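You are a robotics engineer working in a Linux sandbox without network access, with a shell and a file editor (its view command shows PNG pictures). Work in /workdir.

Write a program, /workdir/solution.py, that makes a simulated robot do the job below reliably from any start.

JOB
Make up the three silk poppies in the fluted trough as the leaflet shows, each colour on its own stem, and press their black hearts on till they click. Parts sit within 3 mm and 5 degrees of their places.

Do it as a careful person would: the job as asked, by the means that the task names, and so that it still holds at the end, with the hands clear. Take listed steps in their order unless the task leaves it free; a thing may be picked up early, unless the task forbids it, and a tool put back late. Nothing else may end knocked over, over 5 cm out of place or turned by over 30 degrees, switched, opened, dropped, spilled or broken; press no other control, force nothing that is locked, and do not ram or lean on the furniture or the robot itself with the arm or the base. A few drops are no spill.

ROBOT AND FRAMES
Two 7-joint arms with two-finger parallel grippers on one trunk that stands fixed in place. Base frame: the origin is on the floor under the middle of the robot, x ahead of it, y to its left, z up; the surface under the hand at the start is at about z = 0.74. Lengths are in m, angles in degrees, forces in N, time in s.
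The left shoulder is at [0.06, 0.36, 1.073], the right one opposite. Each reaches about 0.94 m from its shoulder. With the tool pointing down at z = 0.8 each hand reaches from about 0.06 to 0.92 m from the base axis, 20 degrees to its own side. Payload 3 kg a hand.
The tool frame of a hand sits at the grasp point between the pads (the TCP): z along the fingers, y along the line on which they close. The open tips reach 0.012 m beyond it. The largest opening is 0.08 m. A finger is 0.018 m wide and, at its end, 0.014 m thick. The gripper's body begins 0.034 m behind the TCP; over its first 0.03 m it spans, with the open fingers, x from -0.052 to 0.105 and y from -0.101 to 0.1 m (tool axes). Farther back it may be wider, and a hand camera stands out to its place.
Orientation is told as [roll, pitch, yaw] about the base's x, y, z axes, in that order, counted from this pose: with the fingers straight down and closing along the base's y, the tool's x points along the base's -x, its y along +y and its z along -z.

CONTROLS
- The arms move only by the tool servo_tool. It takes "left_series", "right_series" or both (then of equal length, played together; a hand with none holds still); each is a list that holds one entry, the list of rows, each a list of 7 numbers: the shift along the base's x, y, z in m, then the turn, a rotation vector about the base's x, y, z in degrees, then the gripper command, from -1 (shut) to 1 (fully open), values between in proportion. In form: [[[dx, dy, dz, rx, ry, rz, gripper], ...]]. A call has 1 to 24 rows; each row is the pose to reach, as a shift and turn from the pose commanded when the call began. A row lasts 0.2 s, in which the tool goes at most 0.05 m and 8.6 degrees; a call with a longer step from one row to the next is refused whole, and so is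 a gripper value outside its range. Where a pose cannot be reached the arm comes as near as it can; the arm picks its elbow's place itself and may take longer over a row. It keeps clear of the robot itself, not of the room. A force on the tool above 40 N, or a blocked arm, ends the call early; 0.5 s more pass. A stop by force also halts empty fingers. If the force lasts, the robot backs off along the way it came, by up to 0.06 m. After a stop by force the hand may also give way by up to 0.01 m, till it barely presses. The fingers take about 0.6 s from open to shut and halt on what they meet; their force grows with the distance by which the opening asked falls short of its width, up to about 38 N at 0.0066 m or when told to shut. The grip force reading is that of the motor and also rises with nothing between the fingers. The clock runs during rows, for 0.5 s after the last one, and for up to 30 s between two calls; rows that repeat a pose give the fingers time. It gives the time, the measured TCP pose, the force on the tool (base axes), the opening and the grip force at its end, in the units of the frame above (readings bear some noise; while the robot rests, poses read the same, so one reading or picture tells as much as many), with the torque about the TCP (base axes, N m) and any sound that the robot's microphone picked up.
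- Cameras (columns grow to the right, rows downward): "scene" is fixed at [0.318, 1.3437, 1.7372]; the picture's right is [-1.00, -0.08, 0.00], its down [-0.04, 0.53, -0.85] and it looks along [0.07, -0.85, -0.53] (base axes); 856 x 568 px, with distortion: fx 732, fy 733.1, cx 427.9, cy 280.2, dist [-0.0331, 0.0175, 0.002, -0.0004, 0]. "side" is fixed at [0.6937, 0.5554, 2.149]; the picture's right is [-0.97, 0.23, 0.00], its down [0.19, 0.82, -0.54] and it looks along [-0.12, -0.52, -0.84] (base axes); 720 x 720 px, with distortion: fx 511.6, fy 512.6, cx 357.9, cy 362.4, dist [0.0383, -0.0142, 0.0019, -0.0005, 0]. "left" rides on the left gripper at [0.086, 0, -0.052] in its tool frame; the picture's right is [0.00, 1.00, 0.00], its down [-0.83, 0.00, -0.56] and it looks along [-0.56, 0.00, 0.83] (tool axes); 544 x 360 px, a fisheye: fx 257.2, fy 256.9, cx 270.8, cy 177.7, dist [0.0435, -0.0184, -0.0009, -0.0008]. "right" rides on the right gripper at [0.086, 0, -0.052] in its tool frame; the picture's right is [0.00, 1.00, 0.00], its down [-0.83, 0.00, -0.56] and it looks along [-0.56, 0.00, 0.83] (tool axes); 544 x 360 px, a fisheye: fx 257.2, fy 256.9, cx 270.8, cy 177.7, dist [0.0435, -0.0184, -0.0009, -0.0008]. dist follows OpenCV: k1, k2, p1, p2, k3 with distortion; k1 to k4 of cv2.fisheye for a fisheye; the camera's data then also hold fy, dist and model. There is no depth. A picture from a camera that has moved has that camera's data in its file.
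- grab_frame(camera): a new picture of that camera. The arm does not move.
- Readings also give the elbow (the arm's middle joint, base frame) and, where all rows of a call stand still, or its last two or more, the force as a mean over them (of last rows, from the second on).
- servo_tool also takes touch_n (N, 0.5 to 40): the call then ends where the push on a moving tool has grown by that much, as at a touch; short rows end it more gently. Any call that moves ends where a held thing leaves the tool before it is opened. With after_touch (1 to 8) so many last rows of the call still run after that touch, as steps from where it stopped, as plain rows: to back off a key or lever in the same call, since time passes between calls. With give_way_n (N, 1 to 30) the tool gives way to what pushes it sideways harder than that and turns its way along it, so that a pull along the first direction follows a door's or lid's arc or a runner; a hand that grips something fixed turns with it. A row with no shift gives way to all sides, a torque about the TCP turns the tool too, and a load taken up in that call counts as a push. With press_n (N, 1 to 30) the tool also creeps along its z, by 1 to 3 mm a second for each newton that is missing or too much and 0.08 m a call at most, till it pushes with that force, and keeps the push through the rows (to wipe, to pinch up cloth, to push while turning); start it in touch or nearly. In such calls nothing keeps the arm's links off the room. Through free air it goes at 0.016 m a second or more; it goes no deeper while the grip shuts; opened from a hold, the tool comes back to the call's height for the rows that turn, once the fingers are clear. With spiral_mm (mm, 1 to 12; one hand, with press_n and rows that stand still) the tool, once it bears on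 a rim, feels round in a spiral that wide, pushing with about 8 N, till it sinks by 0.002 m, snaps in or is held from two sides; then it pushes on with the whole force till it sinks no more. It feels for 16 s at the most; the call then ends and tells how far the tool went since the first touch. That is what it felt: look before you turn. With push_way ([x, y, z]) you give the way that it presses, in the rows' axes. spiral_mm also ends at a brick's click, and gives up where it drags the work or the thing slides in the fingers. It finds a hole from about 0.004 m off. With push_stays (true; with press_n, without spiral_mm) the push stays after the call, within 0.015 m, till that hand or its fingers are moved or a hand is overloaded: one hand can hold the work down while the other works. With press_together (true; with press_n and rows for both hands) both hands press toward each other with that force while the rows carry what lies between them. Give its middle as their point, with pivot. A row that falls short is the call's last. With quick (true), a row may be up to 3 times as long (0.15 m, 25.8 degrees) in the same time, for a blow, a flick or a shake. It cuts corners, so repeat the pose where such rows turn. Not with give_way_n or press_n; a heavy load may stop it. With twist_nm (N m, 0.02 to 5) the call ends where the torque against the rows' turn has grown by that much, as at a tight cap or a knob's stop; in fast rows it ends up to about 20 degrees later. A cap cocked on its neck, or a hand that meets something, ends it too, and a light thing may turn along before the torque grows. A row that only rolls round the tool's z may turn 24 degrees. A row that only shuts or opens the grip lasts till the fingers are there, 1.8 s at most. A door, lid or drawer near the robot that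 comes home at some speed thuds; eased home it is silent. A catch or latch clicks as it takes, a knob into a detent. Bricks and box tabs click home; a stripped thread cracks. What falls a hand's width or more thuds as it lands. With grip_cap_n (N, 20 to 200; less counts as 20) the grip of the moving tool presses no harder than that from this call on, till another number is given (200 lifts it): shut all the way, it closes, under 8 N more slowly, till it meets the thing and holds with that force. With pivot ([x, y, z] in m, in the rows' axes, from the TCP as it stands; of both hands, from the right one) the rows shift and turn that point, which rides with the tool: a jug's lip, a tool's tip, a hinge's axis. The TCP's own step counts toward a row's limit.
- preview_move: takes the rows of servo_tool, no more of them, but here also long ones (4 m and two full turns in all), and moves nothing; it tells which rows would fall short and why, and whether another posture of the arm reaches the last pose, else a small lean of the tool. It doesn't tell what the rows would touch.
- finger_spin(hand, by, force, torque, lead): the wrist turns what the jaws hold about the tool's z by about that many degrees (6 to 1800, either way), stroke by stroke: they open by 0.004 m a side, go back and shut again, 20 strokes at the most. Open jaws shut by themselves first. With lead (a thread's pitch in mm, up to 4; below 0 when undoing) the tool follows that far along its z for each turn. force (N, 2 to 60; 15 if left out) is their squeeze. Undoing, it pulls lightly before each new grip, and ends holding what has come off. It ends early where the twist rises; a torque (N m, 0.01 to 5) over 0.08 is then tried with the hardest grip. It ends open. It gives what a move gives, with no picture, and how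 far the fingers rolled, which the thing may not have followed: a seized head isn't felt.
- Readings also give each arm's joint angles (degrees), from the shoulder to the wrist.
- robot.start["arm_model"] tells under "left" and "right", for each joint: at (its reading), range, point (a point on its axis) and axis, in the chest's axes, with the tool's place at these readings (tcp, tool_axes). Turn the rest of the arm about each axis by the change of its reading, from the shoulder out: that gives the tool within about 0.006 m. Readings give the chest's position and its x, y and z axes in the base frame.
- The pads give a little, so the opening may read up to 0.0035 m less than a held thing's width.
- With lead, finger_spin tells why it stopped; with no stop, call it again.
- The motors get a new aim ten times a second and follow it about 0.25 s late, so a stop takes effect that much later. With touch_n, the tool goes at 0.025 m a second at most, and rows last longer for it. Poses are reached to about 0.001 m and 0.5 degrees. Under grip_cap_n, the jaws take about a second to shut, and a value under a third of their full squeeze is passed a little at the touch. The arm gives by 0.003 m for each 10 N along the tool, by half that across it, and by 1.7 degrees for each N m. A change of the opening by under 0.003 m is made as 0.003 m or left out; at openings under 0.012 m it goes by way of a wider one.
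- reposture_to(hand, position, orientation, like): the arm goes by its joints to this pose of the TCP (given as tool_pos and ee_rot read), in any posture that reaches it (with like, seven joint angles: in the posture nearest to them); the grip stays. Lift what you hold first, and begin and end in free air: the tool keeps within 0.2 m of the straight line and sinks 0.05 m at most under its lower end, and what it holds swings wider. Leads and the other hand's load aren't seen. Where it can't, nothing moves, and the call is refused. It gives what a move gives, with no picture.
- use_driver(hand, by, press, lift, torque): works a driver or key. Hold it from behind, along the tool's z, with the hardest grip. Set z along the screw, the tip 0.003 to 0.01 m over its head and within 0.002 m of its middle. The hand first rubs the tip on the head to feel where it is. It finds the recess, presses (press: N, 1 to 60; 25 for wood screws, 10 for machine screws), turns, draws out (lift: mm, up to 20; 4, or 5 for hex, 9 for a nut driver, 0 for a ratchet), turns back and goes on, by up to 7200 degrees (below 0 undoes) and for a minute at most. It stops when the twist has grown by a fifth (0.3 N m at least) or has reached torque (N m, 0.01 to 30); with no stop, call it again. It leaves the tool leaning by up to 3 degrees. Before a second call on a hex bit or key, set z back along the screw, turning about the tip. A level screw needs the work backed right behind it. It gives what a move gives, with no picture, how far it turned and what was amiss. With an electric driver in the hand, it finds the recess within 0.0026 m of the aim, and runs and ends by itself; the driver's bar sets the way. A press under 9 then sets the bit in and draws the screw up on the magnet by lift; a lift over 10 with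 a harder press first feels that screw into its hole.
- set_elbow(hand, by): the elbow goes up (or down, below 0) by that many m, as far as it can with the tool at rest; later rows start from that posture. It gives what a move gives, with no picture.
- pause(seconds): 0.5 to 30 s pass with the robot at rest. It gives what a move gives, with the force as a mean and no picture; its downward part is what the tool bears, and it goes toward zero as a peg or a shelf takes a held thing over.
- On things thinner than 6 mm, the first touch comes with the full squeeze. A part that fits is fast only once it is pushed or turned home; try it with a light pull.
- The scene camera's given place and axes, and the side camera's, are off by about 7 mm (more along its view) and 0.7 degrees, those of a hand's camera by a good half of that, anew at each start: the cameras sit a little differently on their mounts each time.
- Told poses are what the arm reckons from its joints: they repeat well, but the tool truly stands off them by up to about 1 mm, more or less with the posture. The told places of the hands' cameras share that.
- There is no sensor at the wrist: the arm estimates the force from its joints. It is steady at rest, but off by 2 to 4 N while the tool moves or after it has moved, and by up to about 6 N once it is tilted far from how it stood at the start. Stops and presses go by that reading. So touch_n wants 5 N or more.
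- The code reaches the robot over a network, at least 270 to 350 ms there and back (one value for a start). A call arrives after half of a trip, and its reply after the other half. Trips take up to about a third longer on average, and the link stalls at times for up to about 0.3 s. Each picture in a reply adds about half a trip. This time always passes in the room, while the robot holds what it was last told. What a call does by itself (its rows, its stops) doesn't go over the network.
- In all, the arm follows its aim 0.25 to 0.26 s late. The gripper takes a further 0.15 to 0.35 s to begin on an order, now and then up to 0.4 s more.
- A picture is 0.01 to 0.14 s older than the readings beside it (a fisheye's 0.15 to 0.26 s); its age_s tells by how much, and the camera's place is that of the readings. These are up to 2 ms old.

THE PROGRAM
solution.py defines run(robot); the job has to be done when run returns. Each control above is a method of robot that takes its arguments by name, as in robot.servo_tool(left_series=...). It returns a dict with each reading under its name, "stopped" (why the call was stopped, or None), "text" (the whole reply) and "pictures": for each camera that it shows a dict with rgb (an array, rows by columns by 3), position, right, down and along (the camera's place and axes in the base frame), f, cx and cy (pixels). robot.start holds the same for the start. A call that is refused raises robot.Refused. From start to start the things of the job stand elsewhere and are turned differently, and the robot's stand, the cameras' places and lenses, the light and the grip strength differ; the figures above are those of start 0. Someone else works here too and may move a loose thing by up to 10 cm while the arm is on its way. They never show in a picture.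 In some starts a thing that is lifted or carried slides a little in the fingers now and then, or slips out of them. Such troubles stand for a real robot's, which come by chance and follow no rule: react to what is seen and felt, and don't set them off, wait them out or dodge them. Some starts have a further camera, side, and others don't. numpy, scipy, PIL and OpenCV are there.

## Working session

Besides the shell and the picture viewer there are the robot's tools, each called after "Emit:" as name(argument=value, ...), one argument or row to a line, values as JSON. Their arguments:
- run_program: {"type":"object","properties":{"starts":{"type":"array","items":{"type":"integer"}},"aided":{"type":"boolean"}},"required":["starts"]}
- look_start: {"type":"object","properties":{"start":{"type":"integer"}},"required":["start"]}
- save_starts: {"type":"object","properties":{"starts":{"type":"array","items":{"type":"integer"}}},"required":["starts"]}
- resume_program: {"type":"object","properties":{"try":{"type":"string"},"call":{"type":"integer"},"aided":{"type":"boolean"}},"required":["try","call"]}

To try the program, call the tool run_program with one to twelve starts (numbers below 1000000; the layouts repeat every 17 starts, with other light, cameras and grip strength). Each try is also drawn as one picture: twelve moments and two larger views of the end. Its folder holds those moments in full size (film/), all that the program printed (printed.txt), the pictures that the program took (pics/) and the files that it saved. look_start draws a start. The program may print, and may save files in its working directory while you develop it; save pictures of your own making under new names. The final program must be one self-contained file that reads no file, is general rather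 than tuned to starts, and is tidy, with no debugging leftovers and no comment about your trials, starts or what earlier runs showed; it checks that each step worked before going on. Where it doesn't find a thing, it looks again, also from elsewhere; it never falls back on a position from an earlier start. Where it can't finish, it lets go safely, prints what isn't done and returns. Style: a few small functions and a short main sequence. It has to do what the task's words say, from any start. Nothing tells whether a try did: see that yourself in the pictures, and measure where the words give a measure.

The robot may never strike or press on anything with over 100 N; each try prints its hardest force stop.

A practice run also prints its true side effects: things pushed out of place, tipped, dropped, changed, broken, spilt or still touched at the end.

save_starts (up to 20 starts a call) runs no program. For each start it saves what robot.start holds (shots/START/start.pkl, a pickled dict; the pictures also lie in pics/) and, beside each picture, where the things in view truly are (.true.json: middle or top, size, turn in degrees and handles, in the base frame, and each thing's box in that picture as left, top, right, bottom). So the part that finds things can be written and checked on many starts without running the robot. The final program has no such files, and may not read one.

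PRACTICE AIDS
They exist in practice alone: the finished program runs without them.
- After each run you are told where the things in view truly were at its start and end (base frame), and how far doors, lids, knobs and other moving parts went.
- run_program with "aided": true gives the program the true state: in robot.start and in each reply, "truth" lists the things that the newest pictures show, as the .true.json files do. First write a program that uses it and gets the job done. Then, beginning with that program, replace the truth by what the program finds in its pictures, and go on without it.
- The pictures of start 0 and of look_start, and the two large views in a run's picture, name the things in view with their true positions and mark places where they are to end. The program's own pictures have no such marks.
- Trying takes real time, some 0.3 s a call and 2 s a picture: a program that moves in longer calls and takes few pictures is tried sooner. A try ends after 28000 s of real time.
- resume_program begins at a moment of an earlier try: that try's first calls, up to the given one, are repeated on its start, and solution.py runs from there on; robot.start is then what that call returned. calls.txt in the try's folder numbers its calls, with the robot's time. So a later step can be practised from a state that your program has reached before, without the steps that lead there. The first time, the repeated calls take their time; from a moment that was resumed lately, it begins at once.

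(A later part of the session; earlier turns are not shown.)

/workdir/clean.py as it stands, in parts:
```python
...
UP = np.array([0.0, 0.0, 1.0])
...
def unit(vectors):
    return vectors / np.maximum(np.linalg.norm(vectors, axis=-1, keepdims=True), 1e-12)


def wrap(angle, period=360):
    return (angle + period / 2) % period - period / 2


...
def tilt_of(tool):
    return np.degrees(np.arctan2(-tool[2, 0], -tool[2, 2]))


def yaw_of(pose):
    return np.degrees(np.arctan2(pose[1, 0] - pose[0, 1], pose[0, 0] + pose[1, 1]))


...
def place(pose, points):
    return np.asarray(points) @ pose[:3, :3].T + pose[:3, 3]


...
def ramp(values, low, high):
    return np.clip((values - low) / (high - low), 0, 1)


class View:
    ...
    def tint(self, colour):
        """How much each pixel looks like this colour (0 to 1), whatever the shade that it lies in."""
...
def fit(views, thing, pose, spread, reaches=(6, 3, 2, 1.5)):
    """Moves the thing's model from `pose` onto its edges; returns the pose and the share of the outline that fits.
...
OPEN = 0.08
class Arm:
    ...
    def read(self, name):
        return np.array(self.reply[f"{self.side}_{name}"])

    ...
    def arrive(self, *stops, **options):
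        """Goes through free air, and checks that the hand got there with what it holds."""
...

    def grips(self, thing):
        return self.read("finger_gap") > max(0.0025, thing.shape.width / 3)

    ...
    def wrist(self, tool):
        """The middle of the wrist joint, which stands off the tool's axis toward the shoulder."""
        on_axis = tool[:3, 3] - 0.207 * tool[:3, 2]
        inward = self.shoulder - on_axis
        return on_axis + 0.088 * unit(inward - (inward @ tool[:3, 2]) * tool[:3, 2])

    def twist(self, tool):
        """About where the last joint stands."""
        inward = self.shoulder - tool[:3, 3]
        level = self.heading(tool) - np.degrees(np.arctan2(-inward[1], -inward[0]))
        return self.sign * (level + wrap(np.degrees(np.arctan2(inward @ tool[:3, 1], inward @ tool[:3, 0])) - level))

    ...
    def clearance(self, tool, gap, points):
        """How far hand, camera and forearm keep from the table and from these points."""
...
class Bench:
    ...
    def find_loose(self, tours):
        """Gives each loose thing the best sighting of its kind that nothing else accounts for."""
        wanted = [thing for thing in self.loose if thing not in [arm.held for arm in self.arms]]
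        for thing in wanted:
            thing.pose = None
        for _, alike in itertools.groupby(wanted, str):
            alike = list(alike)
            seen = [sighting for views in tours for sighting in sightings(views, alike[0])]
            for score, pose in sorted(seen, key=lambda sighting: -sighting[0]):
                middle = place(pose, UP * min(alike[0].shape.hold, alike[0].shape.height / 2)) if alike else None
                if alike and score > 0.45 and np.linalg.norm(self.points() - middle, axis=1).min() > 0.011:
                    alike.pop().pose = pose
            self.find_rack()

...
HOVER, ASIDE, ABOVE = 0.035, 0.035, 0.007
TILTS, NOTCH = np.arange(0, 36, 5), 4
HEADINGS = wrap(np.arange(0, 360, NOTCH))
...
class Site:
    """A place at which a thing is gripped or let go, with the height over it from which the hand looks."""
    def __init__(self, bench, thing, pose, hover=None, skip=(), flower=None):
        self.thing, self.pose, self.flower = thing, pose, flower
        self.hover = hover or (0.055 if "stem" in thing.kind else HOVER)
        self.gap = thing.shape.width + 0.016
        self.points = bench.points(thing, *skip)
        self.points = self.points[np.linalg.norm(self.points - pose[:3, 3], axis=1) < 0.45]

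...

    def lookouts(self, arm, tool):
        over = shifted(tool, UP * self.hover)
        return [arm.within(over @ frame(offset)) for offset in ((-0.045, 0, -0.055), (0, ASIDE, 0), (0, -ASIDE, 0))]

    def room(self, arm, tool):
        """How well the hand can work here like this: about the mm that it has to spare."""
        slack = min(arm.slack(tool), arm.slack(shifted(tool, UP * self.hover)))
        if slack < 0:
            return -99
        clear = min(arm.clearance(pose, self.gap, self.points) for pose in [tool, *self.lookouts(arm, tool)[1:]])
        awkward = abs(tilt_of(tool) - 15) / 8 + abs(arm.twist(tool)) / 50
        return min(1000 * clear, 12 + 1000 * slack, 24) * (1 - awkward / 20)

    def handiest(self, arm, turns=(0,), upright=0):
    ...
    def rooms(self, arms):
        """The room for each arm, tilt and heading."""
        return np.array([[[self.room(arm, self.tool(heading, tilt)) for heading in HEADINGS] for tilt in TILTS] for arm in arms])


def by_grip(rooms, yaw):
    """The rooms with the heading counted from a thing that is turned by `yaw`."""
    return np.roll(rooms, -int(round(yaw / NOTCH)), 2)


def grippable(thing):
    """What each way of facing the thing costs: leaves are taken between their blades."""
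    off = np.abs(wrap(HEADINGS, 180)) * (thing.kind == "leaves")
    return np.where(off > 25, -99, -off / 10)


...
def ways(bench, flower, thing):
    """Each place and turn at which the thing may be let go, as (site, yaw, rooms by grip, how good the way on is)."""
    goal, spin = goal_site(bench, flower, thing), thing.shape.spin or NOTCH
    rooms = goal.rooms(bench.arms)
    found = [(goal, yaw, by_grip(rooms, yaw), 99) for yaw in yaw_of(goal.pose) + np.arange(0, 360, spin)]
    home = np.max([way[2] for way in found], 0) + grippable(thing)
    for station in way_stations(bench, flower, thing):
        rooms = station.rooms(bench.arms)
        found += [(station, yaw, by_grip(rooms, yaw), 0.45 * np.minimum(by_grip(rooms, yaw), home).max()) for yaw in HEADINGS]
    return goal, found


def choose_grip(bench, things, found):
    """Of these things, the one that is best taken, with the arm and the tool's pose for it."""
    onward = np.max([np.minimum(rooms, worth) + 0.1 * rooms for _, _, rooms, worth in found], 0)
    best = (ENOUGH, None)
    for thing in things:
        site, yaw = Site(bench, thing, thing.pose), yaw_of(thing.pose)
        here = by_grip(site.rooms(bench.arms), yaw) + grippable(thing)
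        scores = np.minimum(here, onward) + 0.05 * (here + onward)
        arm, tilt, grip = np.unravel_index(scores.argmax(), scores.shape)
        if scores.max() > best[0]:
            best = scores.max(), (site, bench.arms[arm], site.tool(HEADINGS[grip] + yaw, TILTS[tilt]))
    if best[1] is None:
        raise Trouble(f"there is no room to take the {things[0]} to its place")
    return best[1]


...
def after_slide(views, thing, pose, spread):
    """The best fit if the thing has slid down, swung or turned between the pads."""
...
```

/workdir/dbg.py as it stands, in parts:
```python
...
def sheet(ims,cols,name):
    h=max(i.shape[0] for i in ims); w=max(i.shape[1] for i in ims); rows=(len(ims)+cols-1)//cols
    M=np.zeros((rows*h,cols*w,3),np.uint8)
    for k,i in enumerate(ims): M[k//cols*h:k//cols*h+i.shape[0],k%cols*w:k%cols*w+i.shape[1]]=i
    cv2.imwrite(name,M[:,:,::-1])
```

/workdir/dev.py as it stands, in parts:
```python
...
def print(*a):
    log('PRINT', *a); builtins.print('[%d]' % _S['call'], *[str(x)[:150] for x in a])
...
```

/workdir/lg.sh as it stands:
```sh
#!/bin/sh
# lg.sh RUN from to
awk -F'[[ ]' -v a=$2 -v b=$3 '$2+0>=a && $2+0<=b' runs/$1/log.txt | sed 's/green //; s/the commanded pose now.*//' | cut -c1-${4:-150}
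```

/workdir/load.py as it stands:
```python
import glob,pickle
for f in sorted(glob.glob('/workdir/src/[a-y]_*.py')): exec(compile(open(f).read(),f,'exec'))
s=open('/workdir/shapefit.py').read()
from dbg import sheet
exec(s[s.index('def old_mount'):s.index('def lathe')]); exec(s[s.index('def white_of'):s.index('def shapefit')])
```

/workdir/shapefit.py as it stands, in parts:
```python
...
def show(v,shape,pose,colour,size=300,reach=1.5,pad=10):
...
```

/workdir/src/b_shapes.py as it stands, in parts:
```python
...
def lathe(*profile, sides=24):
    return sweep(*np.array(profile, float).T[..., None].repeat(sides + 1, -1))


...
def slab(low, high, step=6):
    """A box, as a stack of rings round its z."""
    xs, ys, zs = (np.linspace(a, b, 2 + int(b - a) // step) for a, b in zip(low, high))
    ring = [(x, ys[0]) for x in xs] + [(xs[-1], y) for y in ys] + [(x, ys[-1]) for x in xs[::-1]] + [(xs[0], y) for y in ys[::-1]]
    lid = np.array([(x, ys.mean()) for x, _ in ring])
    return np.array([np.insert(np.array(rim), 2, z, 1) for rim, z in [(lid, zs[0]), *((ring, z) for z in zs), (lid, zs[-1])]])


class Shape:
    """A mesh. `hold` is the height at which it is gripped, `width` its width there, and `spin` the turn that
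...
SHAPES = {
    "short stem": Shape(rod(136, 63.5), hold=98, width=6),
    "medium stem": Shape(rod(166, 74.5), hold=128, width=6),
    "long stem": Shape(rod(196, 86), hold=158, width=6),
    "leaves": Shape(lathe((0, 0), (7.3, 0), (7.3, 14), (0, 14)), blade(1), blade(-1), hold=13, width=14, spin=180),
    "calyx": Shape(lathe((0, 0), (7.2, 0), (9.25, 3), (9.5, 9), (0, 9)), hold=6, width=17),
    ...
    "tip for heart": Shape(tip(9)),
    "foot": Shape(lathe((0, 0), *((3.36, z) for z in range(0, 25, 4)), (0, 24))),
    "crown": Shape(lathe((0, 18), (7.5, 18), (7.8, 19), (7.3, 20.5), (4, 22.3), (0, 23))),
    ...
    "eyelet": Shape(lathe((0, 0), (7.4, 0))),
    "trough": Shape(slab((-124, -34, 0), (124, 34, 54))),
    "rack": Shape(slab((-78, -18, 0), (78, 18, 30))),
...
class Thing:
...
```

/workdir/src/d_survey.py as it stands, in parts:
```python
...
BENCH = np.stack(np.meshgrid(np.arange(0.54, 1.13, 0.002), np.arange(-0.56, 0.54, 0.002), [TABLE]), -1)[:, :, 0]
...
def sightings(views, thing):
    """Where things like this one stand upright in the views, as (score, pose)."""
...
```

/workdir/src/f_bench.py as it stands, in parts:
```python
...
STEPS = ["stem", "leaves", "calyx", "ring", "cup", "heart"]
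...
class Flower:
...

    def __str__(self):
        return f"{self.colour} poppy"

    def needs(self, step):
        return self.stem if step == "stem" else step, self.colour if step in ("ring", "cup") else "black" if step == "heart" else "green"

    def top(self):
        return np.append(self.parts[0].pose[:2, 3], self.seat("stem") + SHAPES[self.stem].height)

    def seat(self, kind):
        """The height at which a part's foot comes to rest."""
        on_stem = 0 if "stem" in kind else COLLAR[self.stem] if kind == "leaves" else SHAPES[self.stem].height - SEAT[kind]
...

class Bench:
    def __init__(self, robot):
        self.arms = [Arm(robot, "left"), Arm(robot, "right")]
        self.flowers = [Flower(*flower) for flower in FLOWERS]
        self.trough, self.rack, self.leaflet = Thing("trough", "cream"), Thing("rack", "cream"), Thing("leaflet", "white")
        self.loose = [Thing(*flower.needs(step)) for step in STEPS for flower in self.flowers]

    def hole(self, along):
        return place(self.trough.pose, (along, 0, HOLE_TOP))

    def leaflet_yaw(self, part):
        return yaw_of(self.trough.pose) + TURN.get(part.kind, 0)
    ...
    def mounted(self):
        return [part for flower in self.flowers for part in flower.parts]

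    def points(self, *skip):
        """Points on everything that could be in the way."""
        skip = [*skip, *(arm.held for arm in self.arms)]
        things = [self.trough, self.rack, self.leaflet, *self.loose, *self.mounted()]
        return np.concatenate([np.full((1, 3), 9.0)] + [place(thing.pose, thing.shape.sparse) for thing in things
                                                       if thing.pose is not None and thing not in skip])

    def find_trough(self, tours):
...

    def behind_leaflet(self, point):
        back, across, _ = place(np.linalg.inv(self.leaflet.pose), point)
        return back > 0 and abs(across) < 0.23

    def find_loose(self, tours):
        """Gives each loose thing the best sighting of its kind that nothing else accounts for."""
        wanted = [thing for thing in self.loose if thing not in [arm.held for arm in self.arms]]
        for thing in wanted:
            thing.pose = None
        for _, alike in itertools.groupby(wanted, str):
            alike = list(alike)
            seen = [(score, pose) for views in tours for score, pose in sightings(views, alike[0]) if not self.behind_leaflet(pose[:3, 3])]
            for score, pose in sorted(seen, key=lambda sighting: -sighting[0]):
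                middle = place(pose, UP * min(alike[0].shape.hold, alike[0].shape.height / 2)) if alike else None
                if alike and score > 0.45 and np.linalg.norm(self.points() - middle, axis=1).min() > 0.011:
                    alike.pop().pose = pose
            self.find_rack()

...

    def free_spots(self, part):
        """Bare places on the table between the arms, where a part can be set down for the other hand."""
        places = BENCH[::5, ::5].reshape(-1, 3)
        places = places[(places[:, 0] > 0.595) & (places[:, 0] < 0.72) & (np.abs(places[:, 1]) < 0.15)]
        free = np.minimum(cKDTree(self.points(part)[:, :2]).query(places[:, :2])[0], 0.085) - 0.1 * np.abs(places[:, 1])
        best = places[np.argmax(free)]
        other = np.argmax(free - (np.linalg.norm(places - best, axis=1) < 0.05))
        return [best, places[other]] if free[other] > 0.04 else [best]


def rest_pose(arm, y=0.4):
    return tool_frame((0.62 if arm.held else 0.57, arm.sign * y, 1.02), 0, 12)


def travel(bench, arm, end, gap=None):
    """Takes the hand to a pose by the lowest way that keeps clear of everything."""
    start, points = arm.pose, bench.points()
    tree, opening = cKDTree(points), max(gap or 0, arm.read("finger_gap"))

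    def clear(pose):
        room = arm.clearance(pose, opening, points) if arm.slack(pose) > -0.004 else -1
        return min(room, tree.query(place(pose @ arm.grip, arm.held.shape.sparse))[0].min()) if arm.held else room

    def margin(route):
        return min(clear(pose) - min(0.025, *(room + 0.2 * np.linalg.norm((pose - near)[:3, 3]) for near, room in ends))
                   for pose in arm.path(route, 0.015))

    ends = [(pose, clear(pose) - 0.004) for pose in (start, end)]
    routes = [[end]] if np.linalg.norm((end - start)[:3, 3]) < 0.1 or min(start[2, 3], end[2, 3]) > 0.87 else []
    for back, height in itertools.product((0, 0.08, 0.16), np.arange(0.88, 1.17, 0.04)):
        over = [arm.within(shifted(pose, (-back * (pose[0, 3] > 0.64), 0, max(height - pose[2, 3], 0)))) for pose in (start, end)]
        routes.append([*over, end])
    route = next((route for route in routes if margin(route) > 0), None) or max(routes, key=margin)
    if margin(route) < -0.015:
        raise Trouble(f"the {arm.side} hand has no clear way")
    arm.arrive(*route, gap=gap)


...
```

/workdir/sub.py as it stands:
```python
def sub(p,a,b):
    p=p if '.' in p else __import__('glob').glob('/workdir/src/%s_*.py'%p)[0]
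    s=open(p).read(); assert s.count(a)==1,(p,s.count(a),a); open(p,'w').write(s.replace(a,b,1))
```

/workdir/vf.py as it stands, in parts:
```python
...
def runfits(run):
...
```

View /workdir/v/o.png

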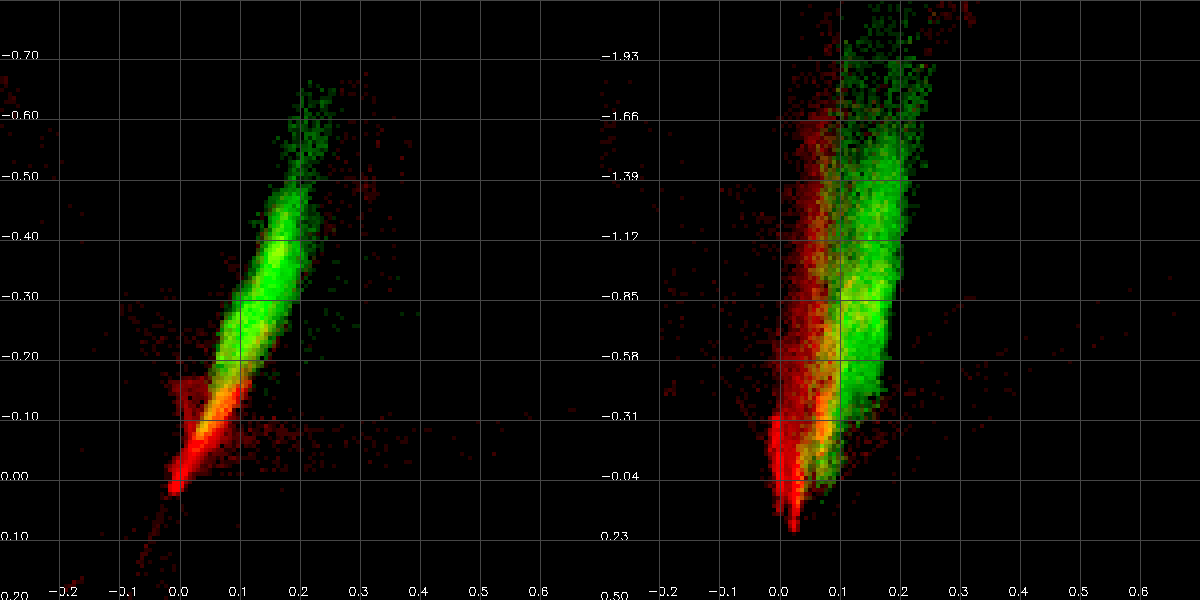

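```bash
cd /workdir; python3 - <<'E'
from sub import sub
sub('c','''cream=ramp(red - blue, 0.17, 0.33) * ramp(red, 0.42, 0.3) * ramp(red, -0.06, 0.02),''','''cream=ramp(red - blue, 0.17, 0.33) * ramp(red + 0.55 * blue, 0.08, 0.03) * ramp(red, -0.06, 0.02),''')
sub('c','''        return self.tints[colour]''','''            self.tints["deep green"] = green * ramp(-red - blue, 0.55, 0.75).clip(0.4)
        return self.tints[colour]''')
E
python3 - <<'E'
from vf import *
F,name=runfits('024_start6'); i=[i for i,f in enumerate(F) if f['call']==388 and f['kind']=='ring'][0]; f=F[i]; vs=f['get']()
th=Thing('ring','cream'); print(f['share'],fit(vs,th,f['pose'],f['spread'])[1]); p,s=after_slide(vs,th,f['pose'],(0.6,0.3,3,0.5,4,4)); print(s,p[:3,3],Rotation.from_matrix(p[:3,:3]).as_euler('zyx',degrees=True))
ims=[show(v,th.shape,p,'cream',400) for v in vs]
ims+=[cv2.resize(np.dstack([(v.tint('cream')[::-1,::-1][20:280,140:400]*255).astype(np.uint8)]*3),(400,400)) for v in vs]; sheet(ims,3,'v/o.png')
# effect on all cream and tip fits
import collections; R=collections.defaultdict(list)
for run in ('024_start1','024_start3','024_start7','024_start12'):
    F,name=runfits(run); seen=set()
    for f in F:
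        key=(f['call'],f['who'],f['kind'])
        if key in seen: continue
        if f['colour']=='cream' and f['share']>0.3: col='cream'
        elif f['colour']=='green' and (f['kind'].startswith('tip') or f['kind']=='foot'): col='deep green'
        else: continue
        seen.add(key); p,s=fit(f['get'](),Thing(f['kind'],col),f['pose'],f['spread'],*f['args']); R[f['kind'],f['who']].append((f['share'],s,1000*np.linalg.norm((p-f['out'])[:3,3])))
for k,v in R.items(): v=np.array(v); print(k,len(v),'old min/mean %.2f %.2f new %.2f %.2f moved mean/max %.2f %.2f'%(v[:,0].min(),v[:,0].mean(),v[:,1].min(),v[:,1].mean(),v[:,2].mean(),v[:,2].max()))
E
```

```text
0.22103386809269163 0.2905525846702317
0.35815602836879434 [ 4.14544152e-05 -1.24196537e-04 -1.78200771e-02] [-29.23659115  -1.2078632    0.09059047]
('foot', 'feel_grip') 42 old min/mean 0.57 0.79 new 0.66 0.79 moved mean/max 0.07 0.60
('tip for leaves', 'locate') 30 old min/mean 0.27 0.61 new 0.66 0.80 moved mean/max 0.98 7.59
('tip for calyx', 'locate') 24 old min/mean 0.52 0.78 new 0.62 0.85 moved mean/max 0.06 0.21
('tip for ring', 'locate') 26 old min/mean 0.36 0.63 new 0.53 0.74 moved mean/max 0.19 0.77
('ring', 'locate') 4 old min/mean 0.45 0.51 new 0.44 0.50 moved mean/max 0.01 0.02
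('ring', 'feel_grip') 12 old min/mean 0.52 0.63 new 0.50 0.63 moved mean/max 0.05 0.33
('ring', 'after_slide') 8 old min/mean 0.37 0.65 new 0.39 0.63 moved mean/max 0.07 0.23
('ring', 'check_seat') 5 old min/mean 0.56 0.78 new 0.58 0.78 moved mean/max 0.01 0.03
('tip for cup', 'locate') 18 old min/mean 0.83 0.91 new 0.81 0.91 moved mean/max 0.04 0.28
('cup', 'locate') 4 old min/mean 0.50 0.60 new 0.50 0.60 moved mean/max 0.01 0.02
('cup', 'feel_grip') 14 old min/mean 0.58 0.65 new 0.57 0.65 moved mean/max 0.02 0.16
('cup', 'after_slide') 10 old min/mean 0.61 0.67 new 0.60 0.67 moved mean/max 0.02 0.11
('cup', 'check_seat') 7 old min/mean 0.33 0.45 new 0.33 0.45 moved mean/max 0.04 0.09
('tip for heart', 'locate') 22 old min/mean 0.07 0.49 new 0.06 0.48 moved mean/max 0.36 2.72
```

View /workdir/v/o.png

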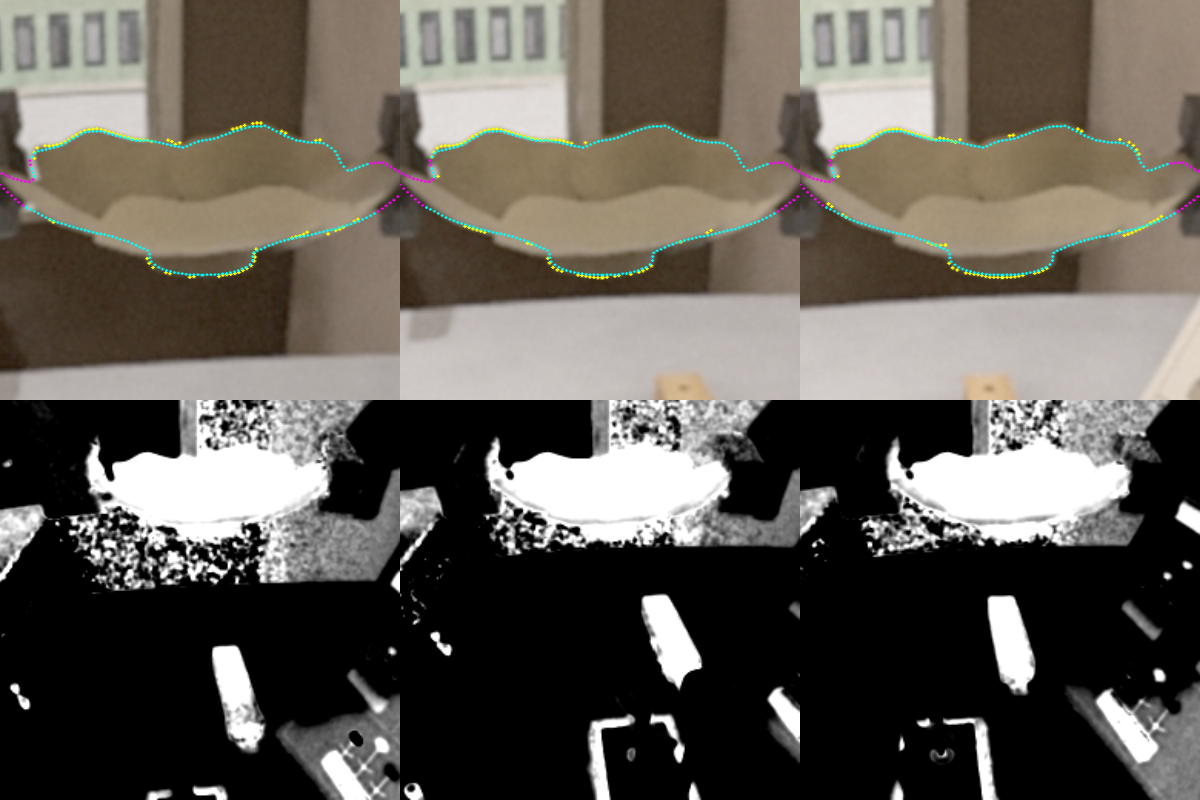

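```bash
cd /workdir; for s in 1 3 6 7 12; do echo $s $(grep -h "tip for heart\|PECK black" runs/024_start$s/log.txt | sed 's/.*tip for heart \([0-9]\).* d \(.*\) share/\1\2/; s/.*PECK black heart/P/; s/.*PRINT.*/!/' | tr -d ' ' | tr '\n' ' '); done; python3 - <<'E'
from vf import *
ims=[]
for run,n in (('024_start3',2),('024_start1',1),('024_start7',0)):
    F,name=runfits(run); fs=[f for f in F if f['kind']=='tip for heart' and len(f['views'])==4]; f=fs[min(n,len(fs)-1)]; print(run,f['call'],f['share'])
    ims+=[show(v,SHAPES[f['kind']],f['out'],f['colour'],300) for v in f['get']()]
sheet(ims,4,'v/o.png')
E
```

```text
1 3[-0.2,-0.1,-1.0]0.66 4[-0.2,-0.0,-1.3]0.46 P(0,0) 3[0.1,0.0,0.4]0.51 4[0.2,0.0,0.0]0.41 P(1.2,0) 3[0.4,-0.6,-0.2]0.53 4[0.5,-0.6,-0.4]0.49 P(0,0)
3 3[1.1,-0.8,-1.3]0.70 4[1.0,-0.8,-1.2]0.61 P(0,0) 3[-5.4,2.2,-1.3]0.61 4[-5.6,2.3,-1.1]0.54 PNone 3[-5.2,2.4,-1.4]0.64 4[-5.4,2.5,-0.8]0.56 PNone 3[-5.7,3.2,0.1]0.61 4[-5.8,3.2,-0.2]0.54 P(0,0) 3[-0.4,0.1,-0.8]0.61 4[-0.4,0.1,-0.8]0.42 P(0,0)
6 3[-0.9,0.4,-0.2]0.42 4[-0.7,0.5,-0.8]0.30 P(0,0)
7 3[1.1,0.4,0.4]0.62 4[1.3,0.4,-1.0]0.45 P(-1.2,0) ! ! ! !
12 3[-1.6,1.2,-0.7]0.62 4[-1.6,1.1,-0.7]0.59 P(0,0) 3[1.2,-0.3,-1.3]0.66 4[1.2,-0.2,-0.5]0.61 P(0,0) 3[-0.6,1.1,0.6]0.63 4[-0.5,0.7,-0.6]0.71 P(0,0)
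024_start3 651 0.5566037735849056
024_start1 652 0.4144144144144144
024_start7 505 0.44554455445544555
```

View /workdir/v/o.png

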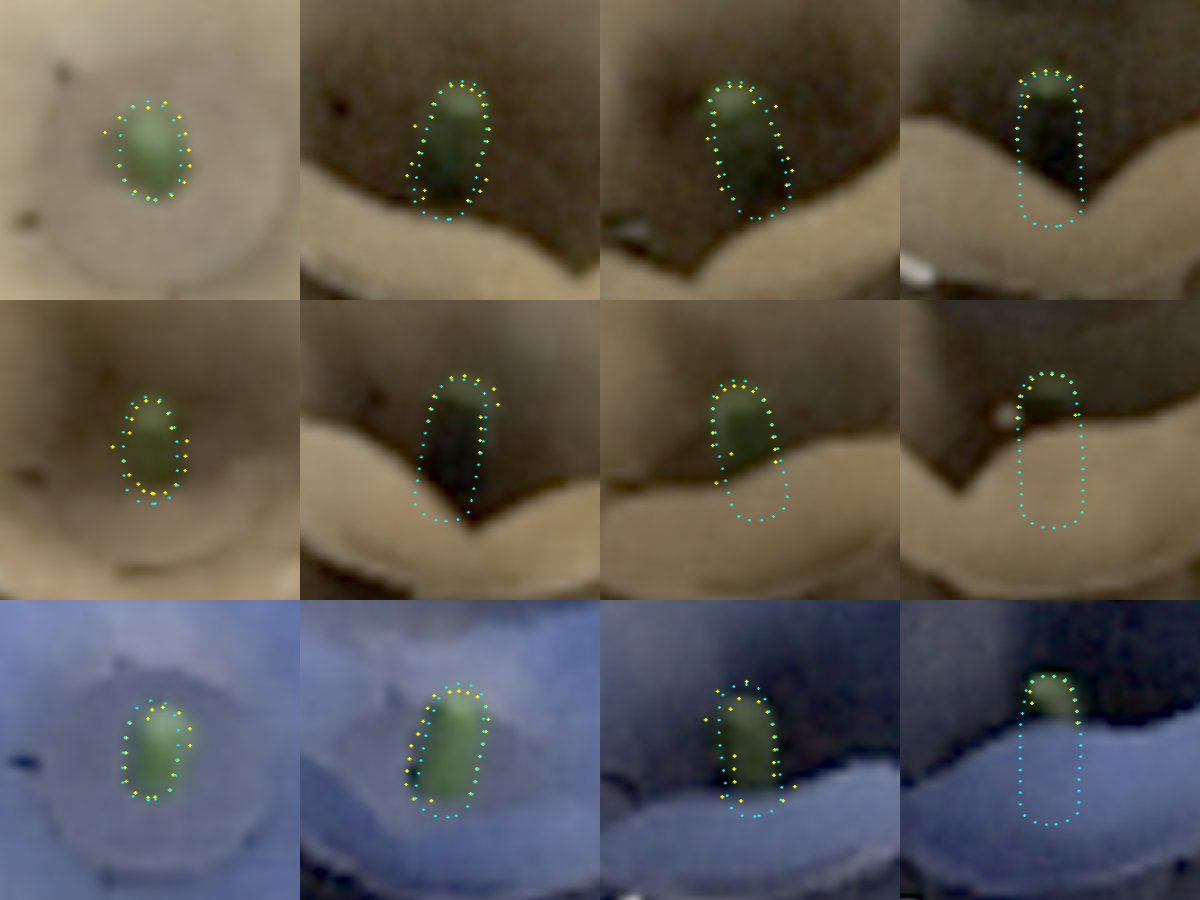

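```bash
cd /workdir; ./lg.sh 024_start3 395 655 140 | grep "cream\|tip for\|TURN" | grep -v "SURVEY\|grip\|yellow\|blue\|red " | cut -c1-125 | tail -32; for s in 1 3 6 7 9 12; do echo $s $(grep -h "SEAT\|TURN" runs/024_start$s/log.txt | grep -v "stem\|calyx\|heart" | sed 's/.*SEAT \(..\)[a-z]* *\([a-z]\?\).*yaw err /\1\2:/; s/.*TURN.*/>/' | tr '\n' ' '); done
```

```text
[404 712s]   locate tip for ring 3 [732.0, -46.0, 952.2] y0.0 l0.0 d [-1.0, 2.4, -1.8] share 0.84
[406 715s]   locate tip for ring 4 [731.8, -46.0, 952.6] y0.0 l0.0 d [-1.2, 2.5, -1.4] share 0.85
[409 720s]   PECK cream ring (0, 0)
[413 725s]   SEAT cream ring dz -1.7 share 0.83 yaw err 10.4
[419 737s]   TURN cream ring -10.4
[421 739s]   SEAT cream ring dz -1.8 share 0.73 yaw err -0.2
[438 778s]   locate tip for ring 3 [747.1, 37.1, 893.5] y0.0 l0.0 d [-1.7, 0.2, -0.5] share 0.79
[440 781s]   locate tip for ring 4 [747.4, 36.7, 893.0] y0.0 l0.0 d [-1.4, -0.1, -1.0] share 0.83
[467 831s]   locate tip for cup 3 [714.2, -129.8, 922.2] y0.0 l0.0 d [0.7, -0.8, -1.8] share 0.91
[469 834s]   locate tip for cup 4 [714.0, -129.9, 922.6] y0.0 l0.0 d [0.5, -0.8, -1.4] share 0.83
[476 844s] PICK cream cup right [605.8, -112.4, 739.5] y-3.4 l0.0 h25 t15 room 24
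[482 870s]   locate cream cup 3 [606.5, -112.6, 739.9] y-4.5 l0.0 d [0.7, -0.1, 0.4] share 0.78
[493 885s]   locate tip for cup 3 [731.7, -46.3, 952.4] y0.0 l0.0 d [-1.3, 2.2, -1.6] share 0.85
[495 888s]   locate tip for cup 4 [731.4, -46.3, 952.8] y0.0 l0.0 d [-1.6, 2.1, -1.2] share 0.92
[510 906s]   PECK cream cup None
[516 912s]   locate tip for cup 3 [731.2, -46.7, 952.7] y0.0 l0.0 d [-1.8, 1.8, -1.3] share 0.92
[518 914s]   locate tip for cup 4 [731.2, -46.6, 952.6] y0.0 l0.0 d [-1.8, 1.8, -1.4] share 0.95
[521 919s]   PECK cream cup (0, 0)
[525 925s]   SEAT cream cup dz -2.7 share 0.53 yaw err -3.2
[531 936s]   TURN cream cup 3.2
[533 938s]   SEAT cream cup dz -4.1 share 0.33 yaw err 9.0
[539 949s]   TURN cream cup -9.0
[541 950s]   SEAT cream cup dz -1.2 share 0.34 yaw err 15.1
[547 966s]   TURN cream cup -15.1
[549 968s]   SEAT cream cup dz -3.6 share 0.52 yaw err -31.1
[592 1064s]   locate tip for heart 3 [714.5, -129.8, 922.7] y0.0 l0.0 d [1.1, -0.8, -1.3] share 0.70
[594 1067s]   locate tip for heart 4 [714.5, -129.8, 922.8] y0.0 l0.0 d [1.0, -0.8, -1.2] share 0.61
[626 1130s]   locate tip for heart 3 [727.6, -46.2, 952.7] y0.0 l0.0 d [-5.4, 2.2, -1.3] share 0.61
[628 1132s]   locate tip for heart 4 [727.4, -46.2, 952.9] y0.0 l0.0 d [-5.6, 2.3, -1.1] share 0.54
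[649 1155s]   locate tip for heart 3 [727.8, -46.1, 952.6] y0.0 l0.0 d [-5.2, 2.4, -1.4] share 0.64
[651 1157s]   locate tip for heart 4 [727.6, -46.0, 953.2] y0.0 l0.0 d [-5.4, 2.5, -0.8] share 0.56
1 grl:0.4 grl:-2.5 grl:12.7 > grl:-1.1 blr:-1.6 crr:-0.4 rer:0.5 blc:1.7 crc:-2.5 rec:-1.6
3 grl:6.2 > grl:-0.7 grl:-3.1 > grl:0.2 grl:-0.2 blr:-0.1 crr:10.4 > crr:-0.2 rer:0.1 blc:0.7 crc:-3.2 > crc:9.0 > crc:15.1 > crc:-31.1 rec:-1.5
6 grl:3.8 > grl:0.0 grl:-1.9 grl:-8.5 > grl:-1.5 blr:-0.1 crr:0.5 rer:0.0 blc:-0.7 crc:-1.3 rec:-1.5
7 grl:-1.2 grl:1.0 grl:8.9 > grl:0.1 blr:1.2 crr:-2.0 rer:-0.2 blc:-0.3 crc:-0.6 rec:-0.9
9 grl:4.9 > grl:-0.1 grl:6.5 > grl:0.5 grl:-2.0 blr:-0.6
12 grl:-3.1 > grl:-1.2 grl:2.4 grl:0.3 blr:0.5 crr:-0.1 rer:1.0 blc:-2.1 crc:-1.7 rec:3.1 > rec:15.0 > rec:-1.5
```

```bash
cd /workdir; cp -r src /tmp/src_024; python3 - <<'E'
from sub import sub
# ---- shapes
sub('b','''"foot": Shape(lathe((0, 0), *((3.36, z) for z in range(0, 25, 4)), (0, 24))),''','''"foot": Shape(lathe((0, 0), (2.4, 0), *((3.36, z) for z in np.linspace(1.2, 24, 7)), (0, 24))),''')
sub('b','''"trough": Shape(slab((-124, -34, 0), (124, 34, 54))),''','''"trough": Shape(slab((-124, -34, 0), (124, 34, 54)), hold=44, width=68),''')
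sub('b','''    def __str__(self):
        return f"{self.colour} {self.kind}"
''','''    def __str__(self):
        return f"{self.colour} {self.kind}"

    def points(self):
        return place(self.pose, self.shape.sparse)

    def covers(self, points, margin):
        """Whether any of these points comes this near to the ground that the thing stands over."""
        off = np.abs(place(np.linalg.inv(self.pose), points) - self.shape.middle) - np.ptp(self.shape.sparse, axis=0) / 2
        return bool((np.linalg.norm(np.maximum(off[..., :2], 0), axis=-1) <= margin).any())
''')
# ---- arm
sub('e','''    def grips(self, thing):''','''    def raise_elbow(self):
        """Left to itself the elbow sinks to one side, move by move."""
        sideways = unit(np.cross(UP, self.wrist(self.pose) - self.shoulder))
        if abs((self.read("elbow") - self.shoulder) @ sideways) > 0.06:
            self.reply = self.robot.set_elbow(hand=self.side, by=0.3)

    def grips(self, thing):''')
# ---- bench
sub('f','''        self.loose = [Thing(*flower.needs(step)) for step in STEPS for flower in self.flowers]
''','''        self.loose = [Thing(*flower.needs(step)) for step in STEPS for flower in self.flowers]
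        self.foreseen, self.home = [], None
''')
sub('f','''class Bench:
''','''class Bench:
    """`home` is the trough's own place while it is slid aside; `foreseen` are things to plan round that aren't there yet."""

''')
sub('f','''        things = [self.trough, self.rack, self.leaflet, *self.loose, *self.mounted()]
        return np.concatenate([np.full((1, 3), 9.0)] + [place(thing.pose, thing.shape.sparse) for thing in things
                                                       if thing.pose is not None and thing not in skip])
''','''        things = [self.trough, self.rack, self.leaflet, *self.loose, *self.mounted(), *self.foreseen]
        return np.concatenate([np.full((1, 3), 9.0)] + [thing.points() for thing in things if thing.pose is not None and thing not in skip])

    def holder(self):
        return next((arm for arm in self.arms if arm.held), None)
''')
sub('f','''    def behind_leaflet(self, point):
        back, across, _ = place(np.linalg.inv(self.leaflet.pose), point)
        return back > 0 and abs(across) < 0.23

''','''    def is_taken(self, thing, pose):
        """Whether something that is known already stands where this thing seems to be."""
        middle = place(pose, UP * min(thing.shape.hold, thing.shape.height / 2))
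        large = [self.leaflet] if "stem" in thing.kind else [self.leaflet, self.trough, self.rack]
        return (any(other.covers(middle, thing.shape.width / 3) for other in large if other.pose is not None)
                or np.linalg.norm(self.points() - middle, axis=1).min() < 0.011)

''')
sub('f','''            seen = [(score, pose) for views in tours for score, pose in sightings(views, alike[0]) if not self.behind_leaflet(pose[:3, 3])]
''','''            seen = [sighting for views in tours for sighting in sightings(views, alike[0])]
''')
sub('f','''                middle = place(pose, UP * min(alike[0].shape.hold, alike[0].shape.height / 2)) if alike else None
                if alike and score > 0.45 and np.linalg.norm(self.points() - middle, axis=1).min() > 0.011:
''','''                if alike and score > 0.45 and not self.is_taken(alike[0], pose):
''')
s=open('src/f_bench.py').read(); a=s.index('    def free_spots'); b=s.index('def rest_pose')
s=s[:a]+'''    def free_spots(self, part):
        """Bare places at which a part can be set down: two that both hands reach, and one to either side."""
        places = BENCH[::5, ::5].reshape(-1, 3)
        free = np.minimum(cKDTree(self.points(part)[:, :2]).query(places[:, :2])[0], 0.085) - (places[:, 0] < 0.595)
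        found = []
        for wish in ((0.64, 0.06), (0.64, -0.06), (0.7, 0.3), (0.7, -0.3)):
            best = np.argmax(free - 0.3 * np.linalg.norm(places[:, :2] - wish, axis=1))
            found += [places[best]] if free[best] > 0.04 else []
            free -= np.linalg.norm(places - places[best], axis=1) < 0.05
        return found


'''+s[b:]; open('src/f_bench.py','w').write(s)
sub('f','''    arm.arrive(*route, gap=gap)
''','''    arm.raise_elbow()
    arm.arrive(*route, gap=gap)
''')
# ---- plan
sub('g','TILTS, NOTCH = np.arange(0, 36, 5), 4','TILTS, NOTCH = np.array([-45, -40, -30, -20, -10, 0, 5, 10, 15, 20, 25, 30, 35]), 4')
sub('g','''        self.gap = thing.shape.width + 0.016
''','')
sub('g','''    def lookouts(self, arm, tool):''','''    def opening(self, tool):
        """How wide the fingers have to be to get round the thing."""
        local = place(np.linalg.inv(tool) @ self.pose, self.thing.shape.sparse)
        return min(2 * np.abs(local[np.abs(local[:, 0]) < 0.014, 1]).max(initial=0) + 0.013, OPEN)

    def lookouts(self, arm, tool):''')
sub('g','''        if slack < 0:
            return -99
        clear = min(arm.clearance(pose, self.gap, self.points) for pose in [tool, *self.lookouts(arm, tool)[1:]])
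        awkward = abs(tilt_of(tool) - 15) / 8 + abs(arm.twist(tool)) / 50
        return min(1000 * clear, 12 + 1000 * slack, 24) * (1 - awkward / 20)
''','''        if slack < 0 or (self.flower and tilt_of(tool) < -4):
            return -99
        opening = self.opening(tool)
        clear = min(arm.clearance(pose, opening, self.points) for pose in [tool, *self.lookouts(arm, tool)[1:]])
        awkward = abs(tilt_of(tool) - 15) / 8 + abs(arm.twist(tool)) / 50
        return min(1000 * clear, 12 + 1000 * slack, 24) / (1 + awkward / 18)
''')
sub('g','''def grippable(thing):
    """What each way of facing the thing costs: leaves are taken between their blades."""
    off = np.abs(wrap(HEADINGS, 180)) * (thing.kind == "leaves")
    return np.where(off > 25, -99, -off / 10)
''','''def grippable(thing, rooms):
    """Leaves are best taken between their blades; if they are taken askew, the pads turn them."""
    askew = np.abs(wrap(HEADINGS, 180)) * (thing.kind == "leaves")
    return np.where(askew > 60, -99, rooms * np.where(askew > 25, 0.5, 1 - askew / 250))


def pick_rooms(bench, thing):
    """The room for taking a thing from where it is, by arm, tilt and grip."""
    return grippable(thing, by_grip(Site(bench, thing, thing.pose).rooms(bench.arms), yaw_of(thing.pose)))
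''')
sub('g','''    home = np.max([way[2] for way in found], 0) + grippable(thing)''','''    home = grippable(thing, np.max([way[2] for way in found], 0))''')
sub('g','''        here = by_grip(site.rooms(bench.arms), yaw) + grippable(thing)''','''        here = pick_rooms(bench, thing)''')
E
cat > src/h_work.py.new <<'E'
E
rm src/h_work.py.new; grep -n "site.gap\|\.gap" src/h_work.py src/j_job.py | head -20
```

```text
src/h_work.py:14:        travel(bench, arm, lookout, None if arm.held else site.gap)
src/h_work.py:189:    travel(bench, arm, shifted(tool, UP * site.hover), site.gap)
src/h_work.py:193:    arm.go(gap=site.gap)
src/j_job.py:10:        if not arm.held and arm.gap == 0:
```

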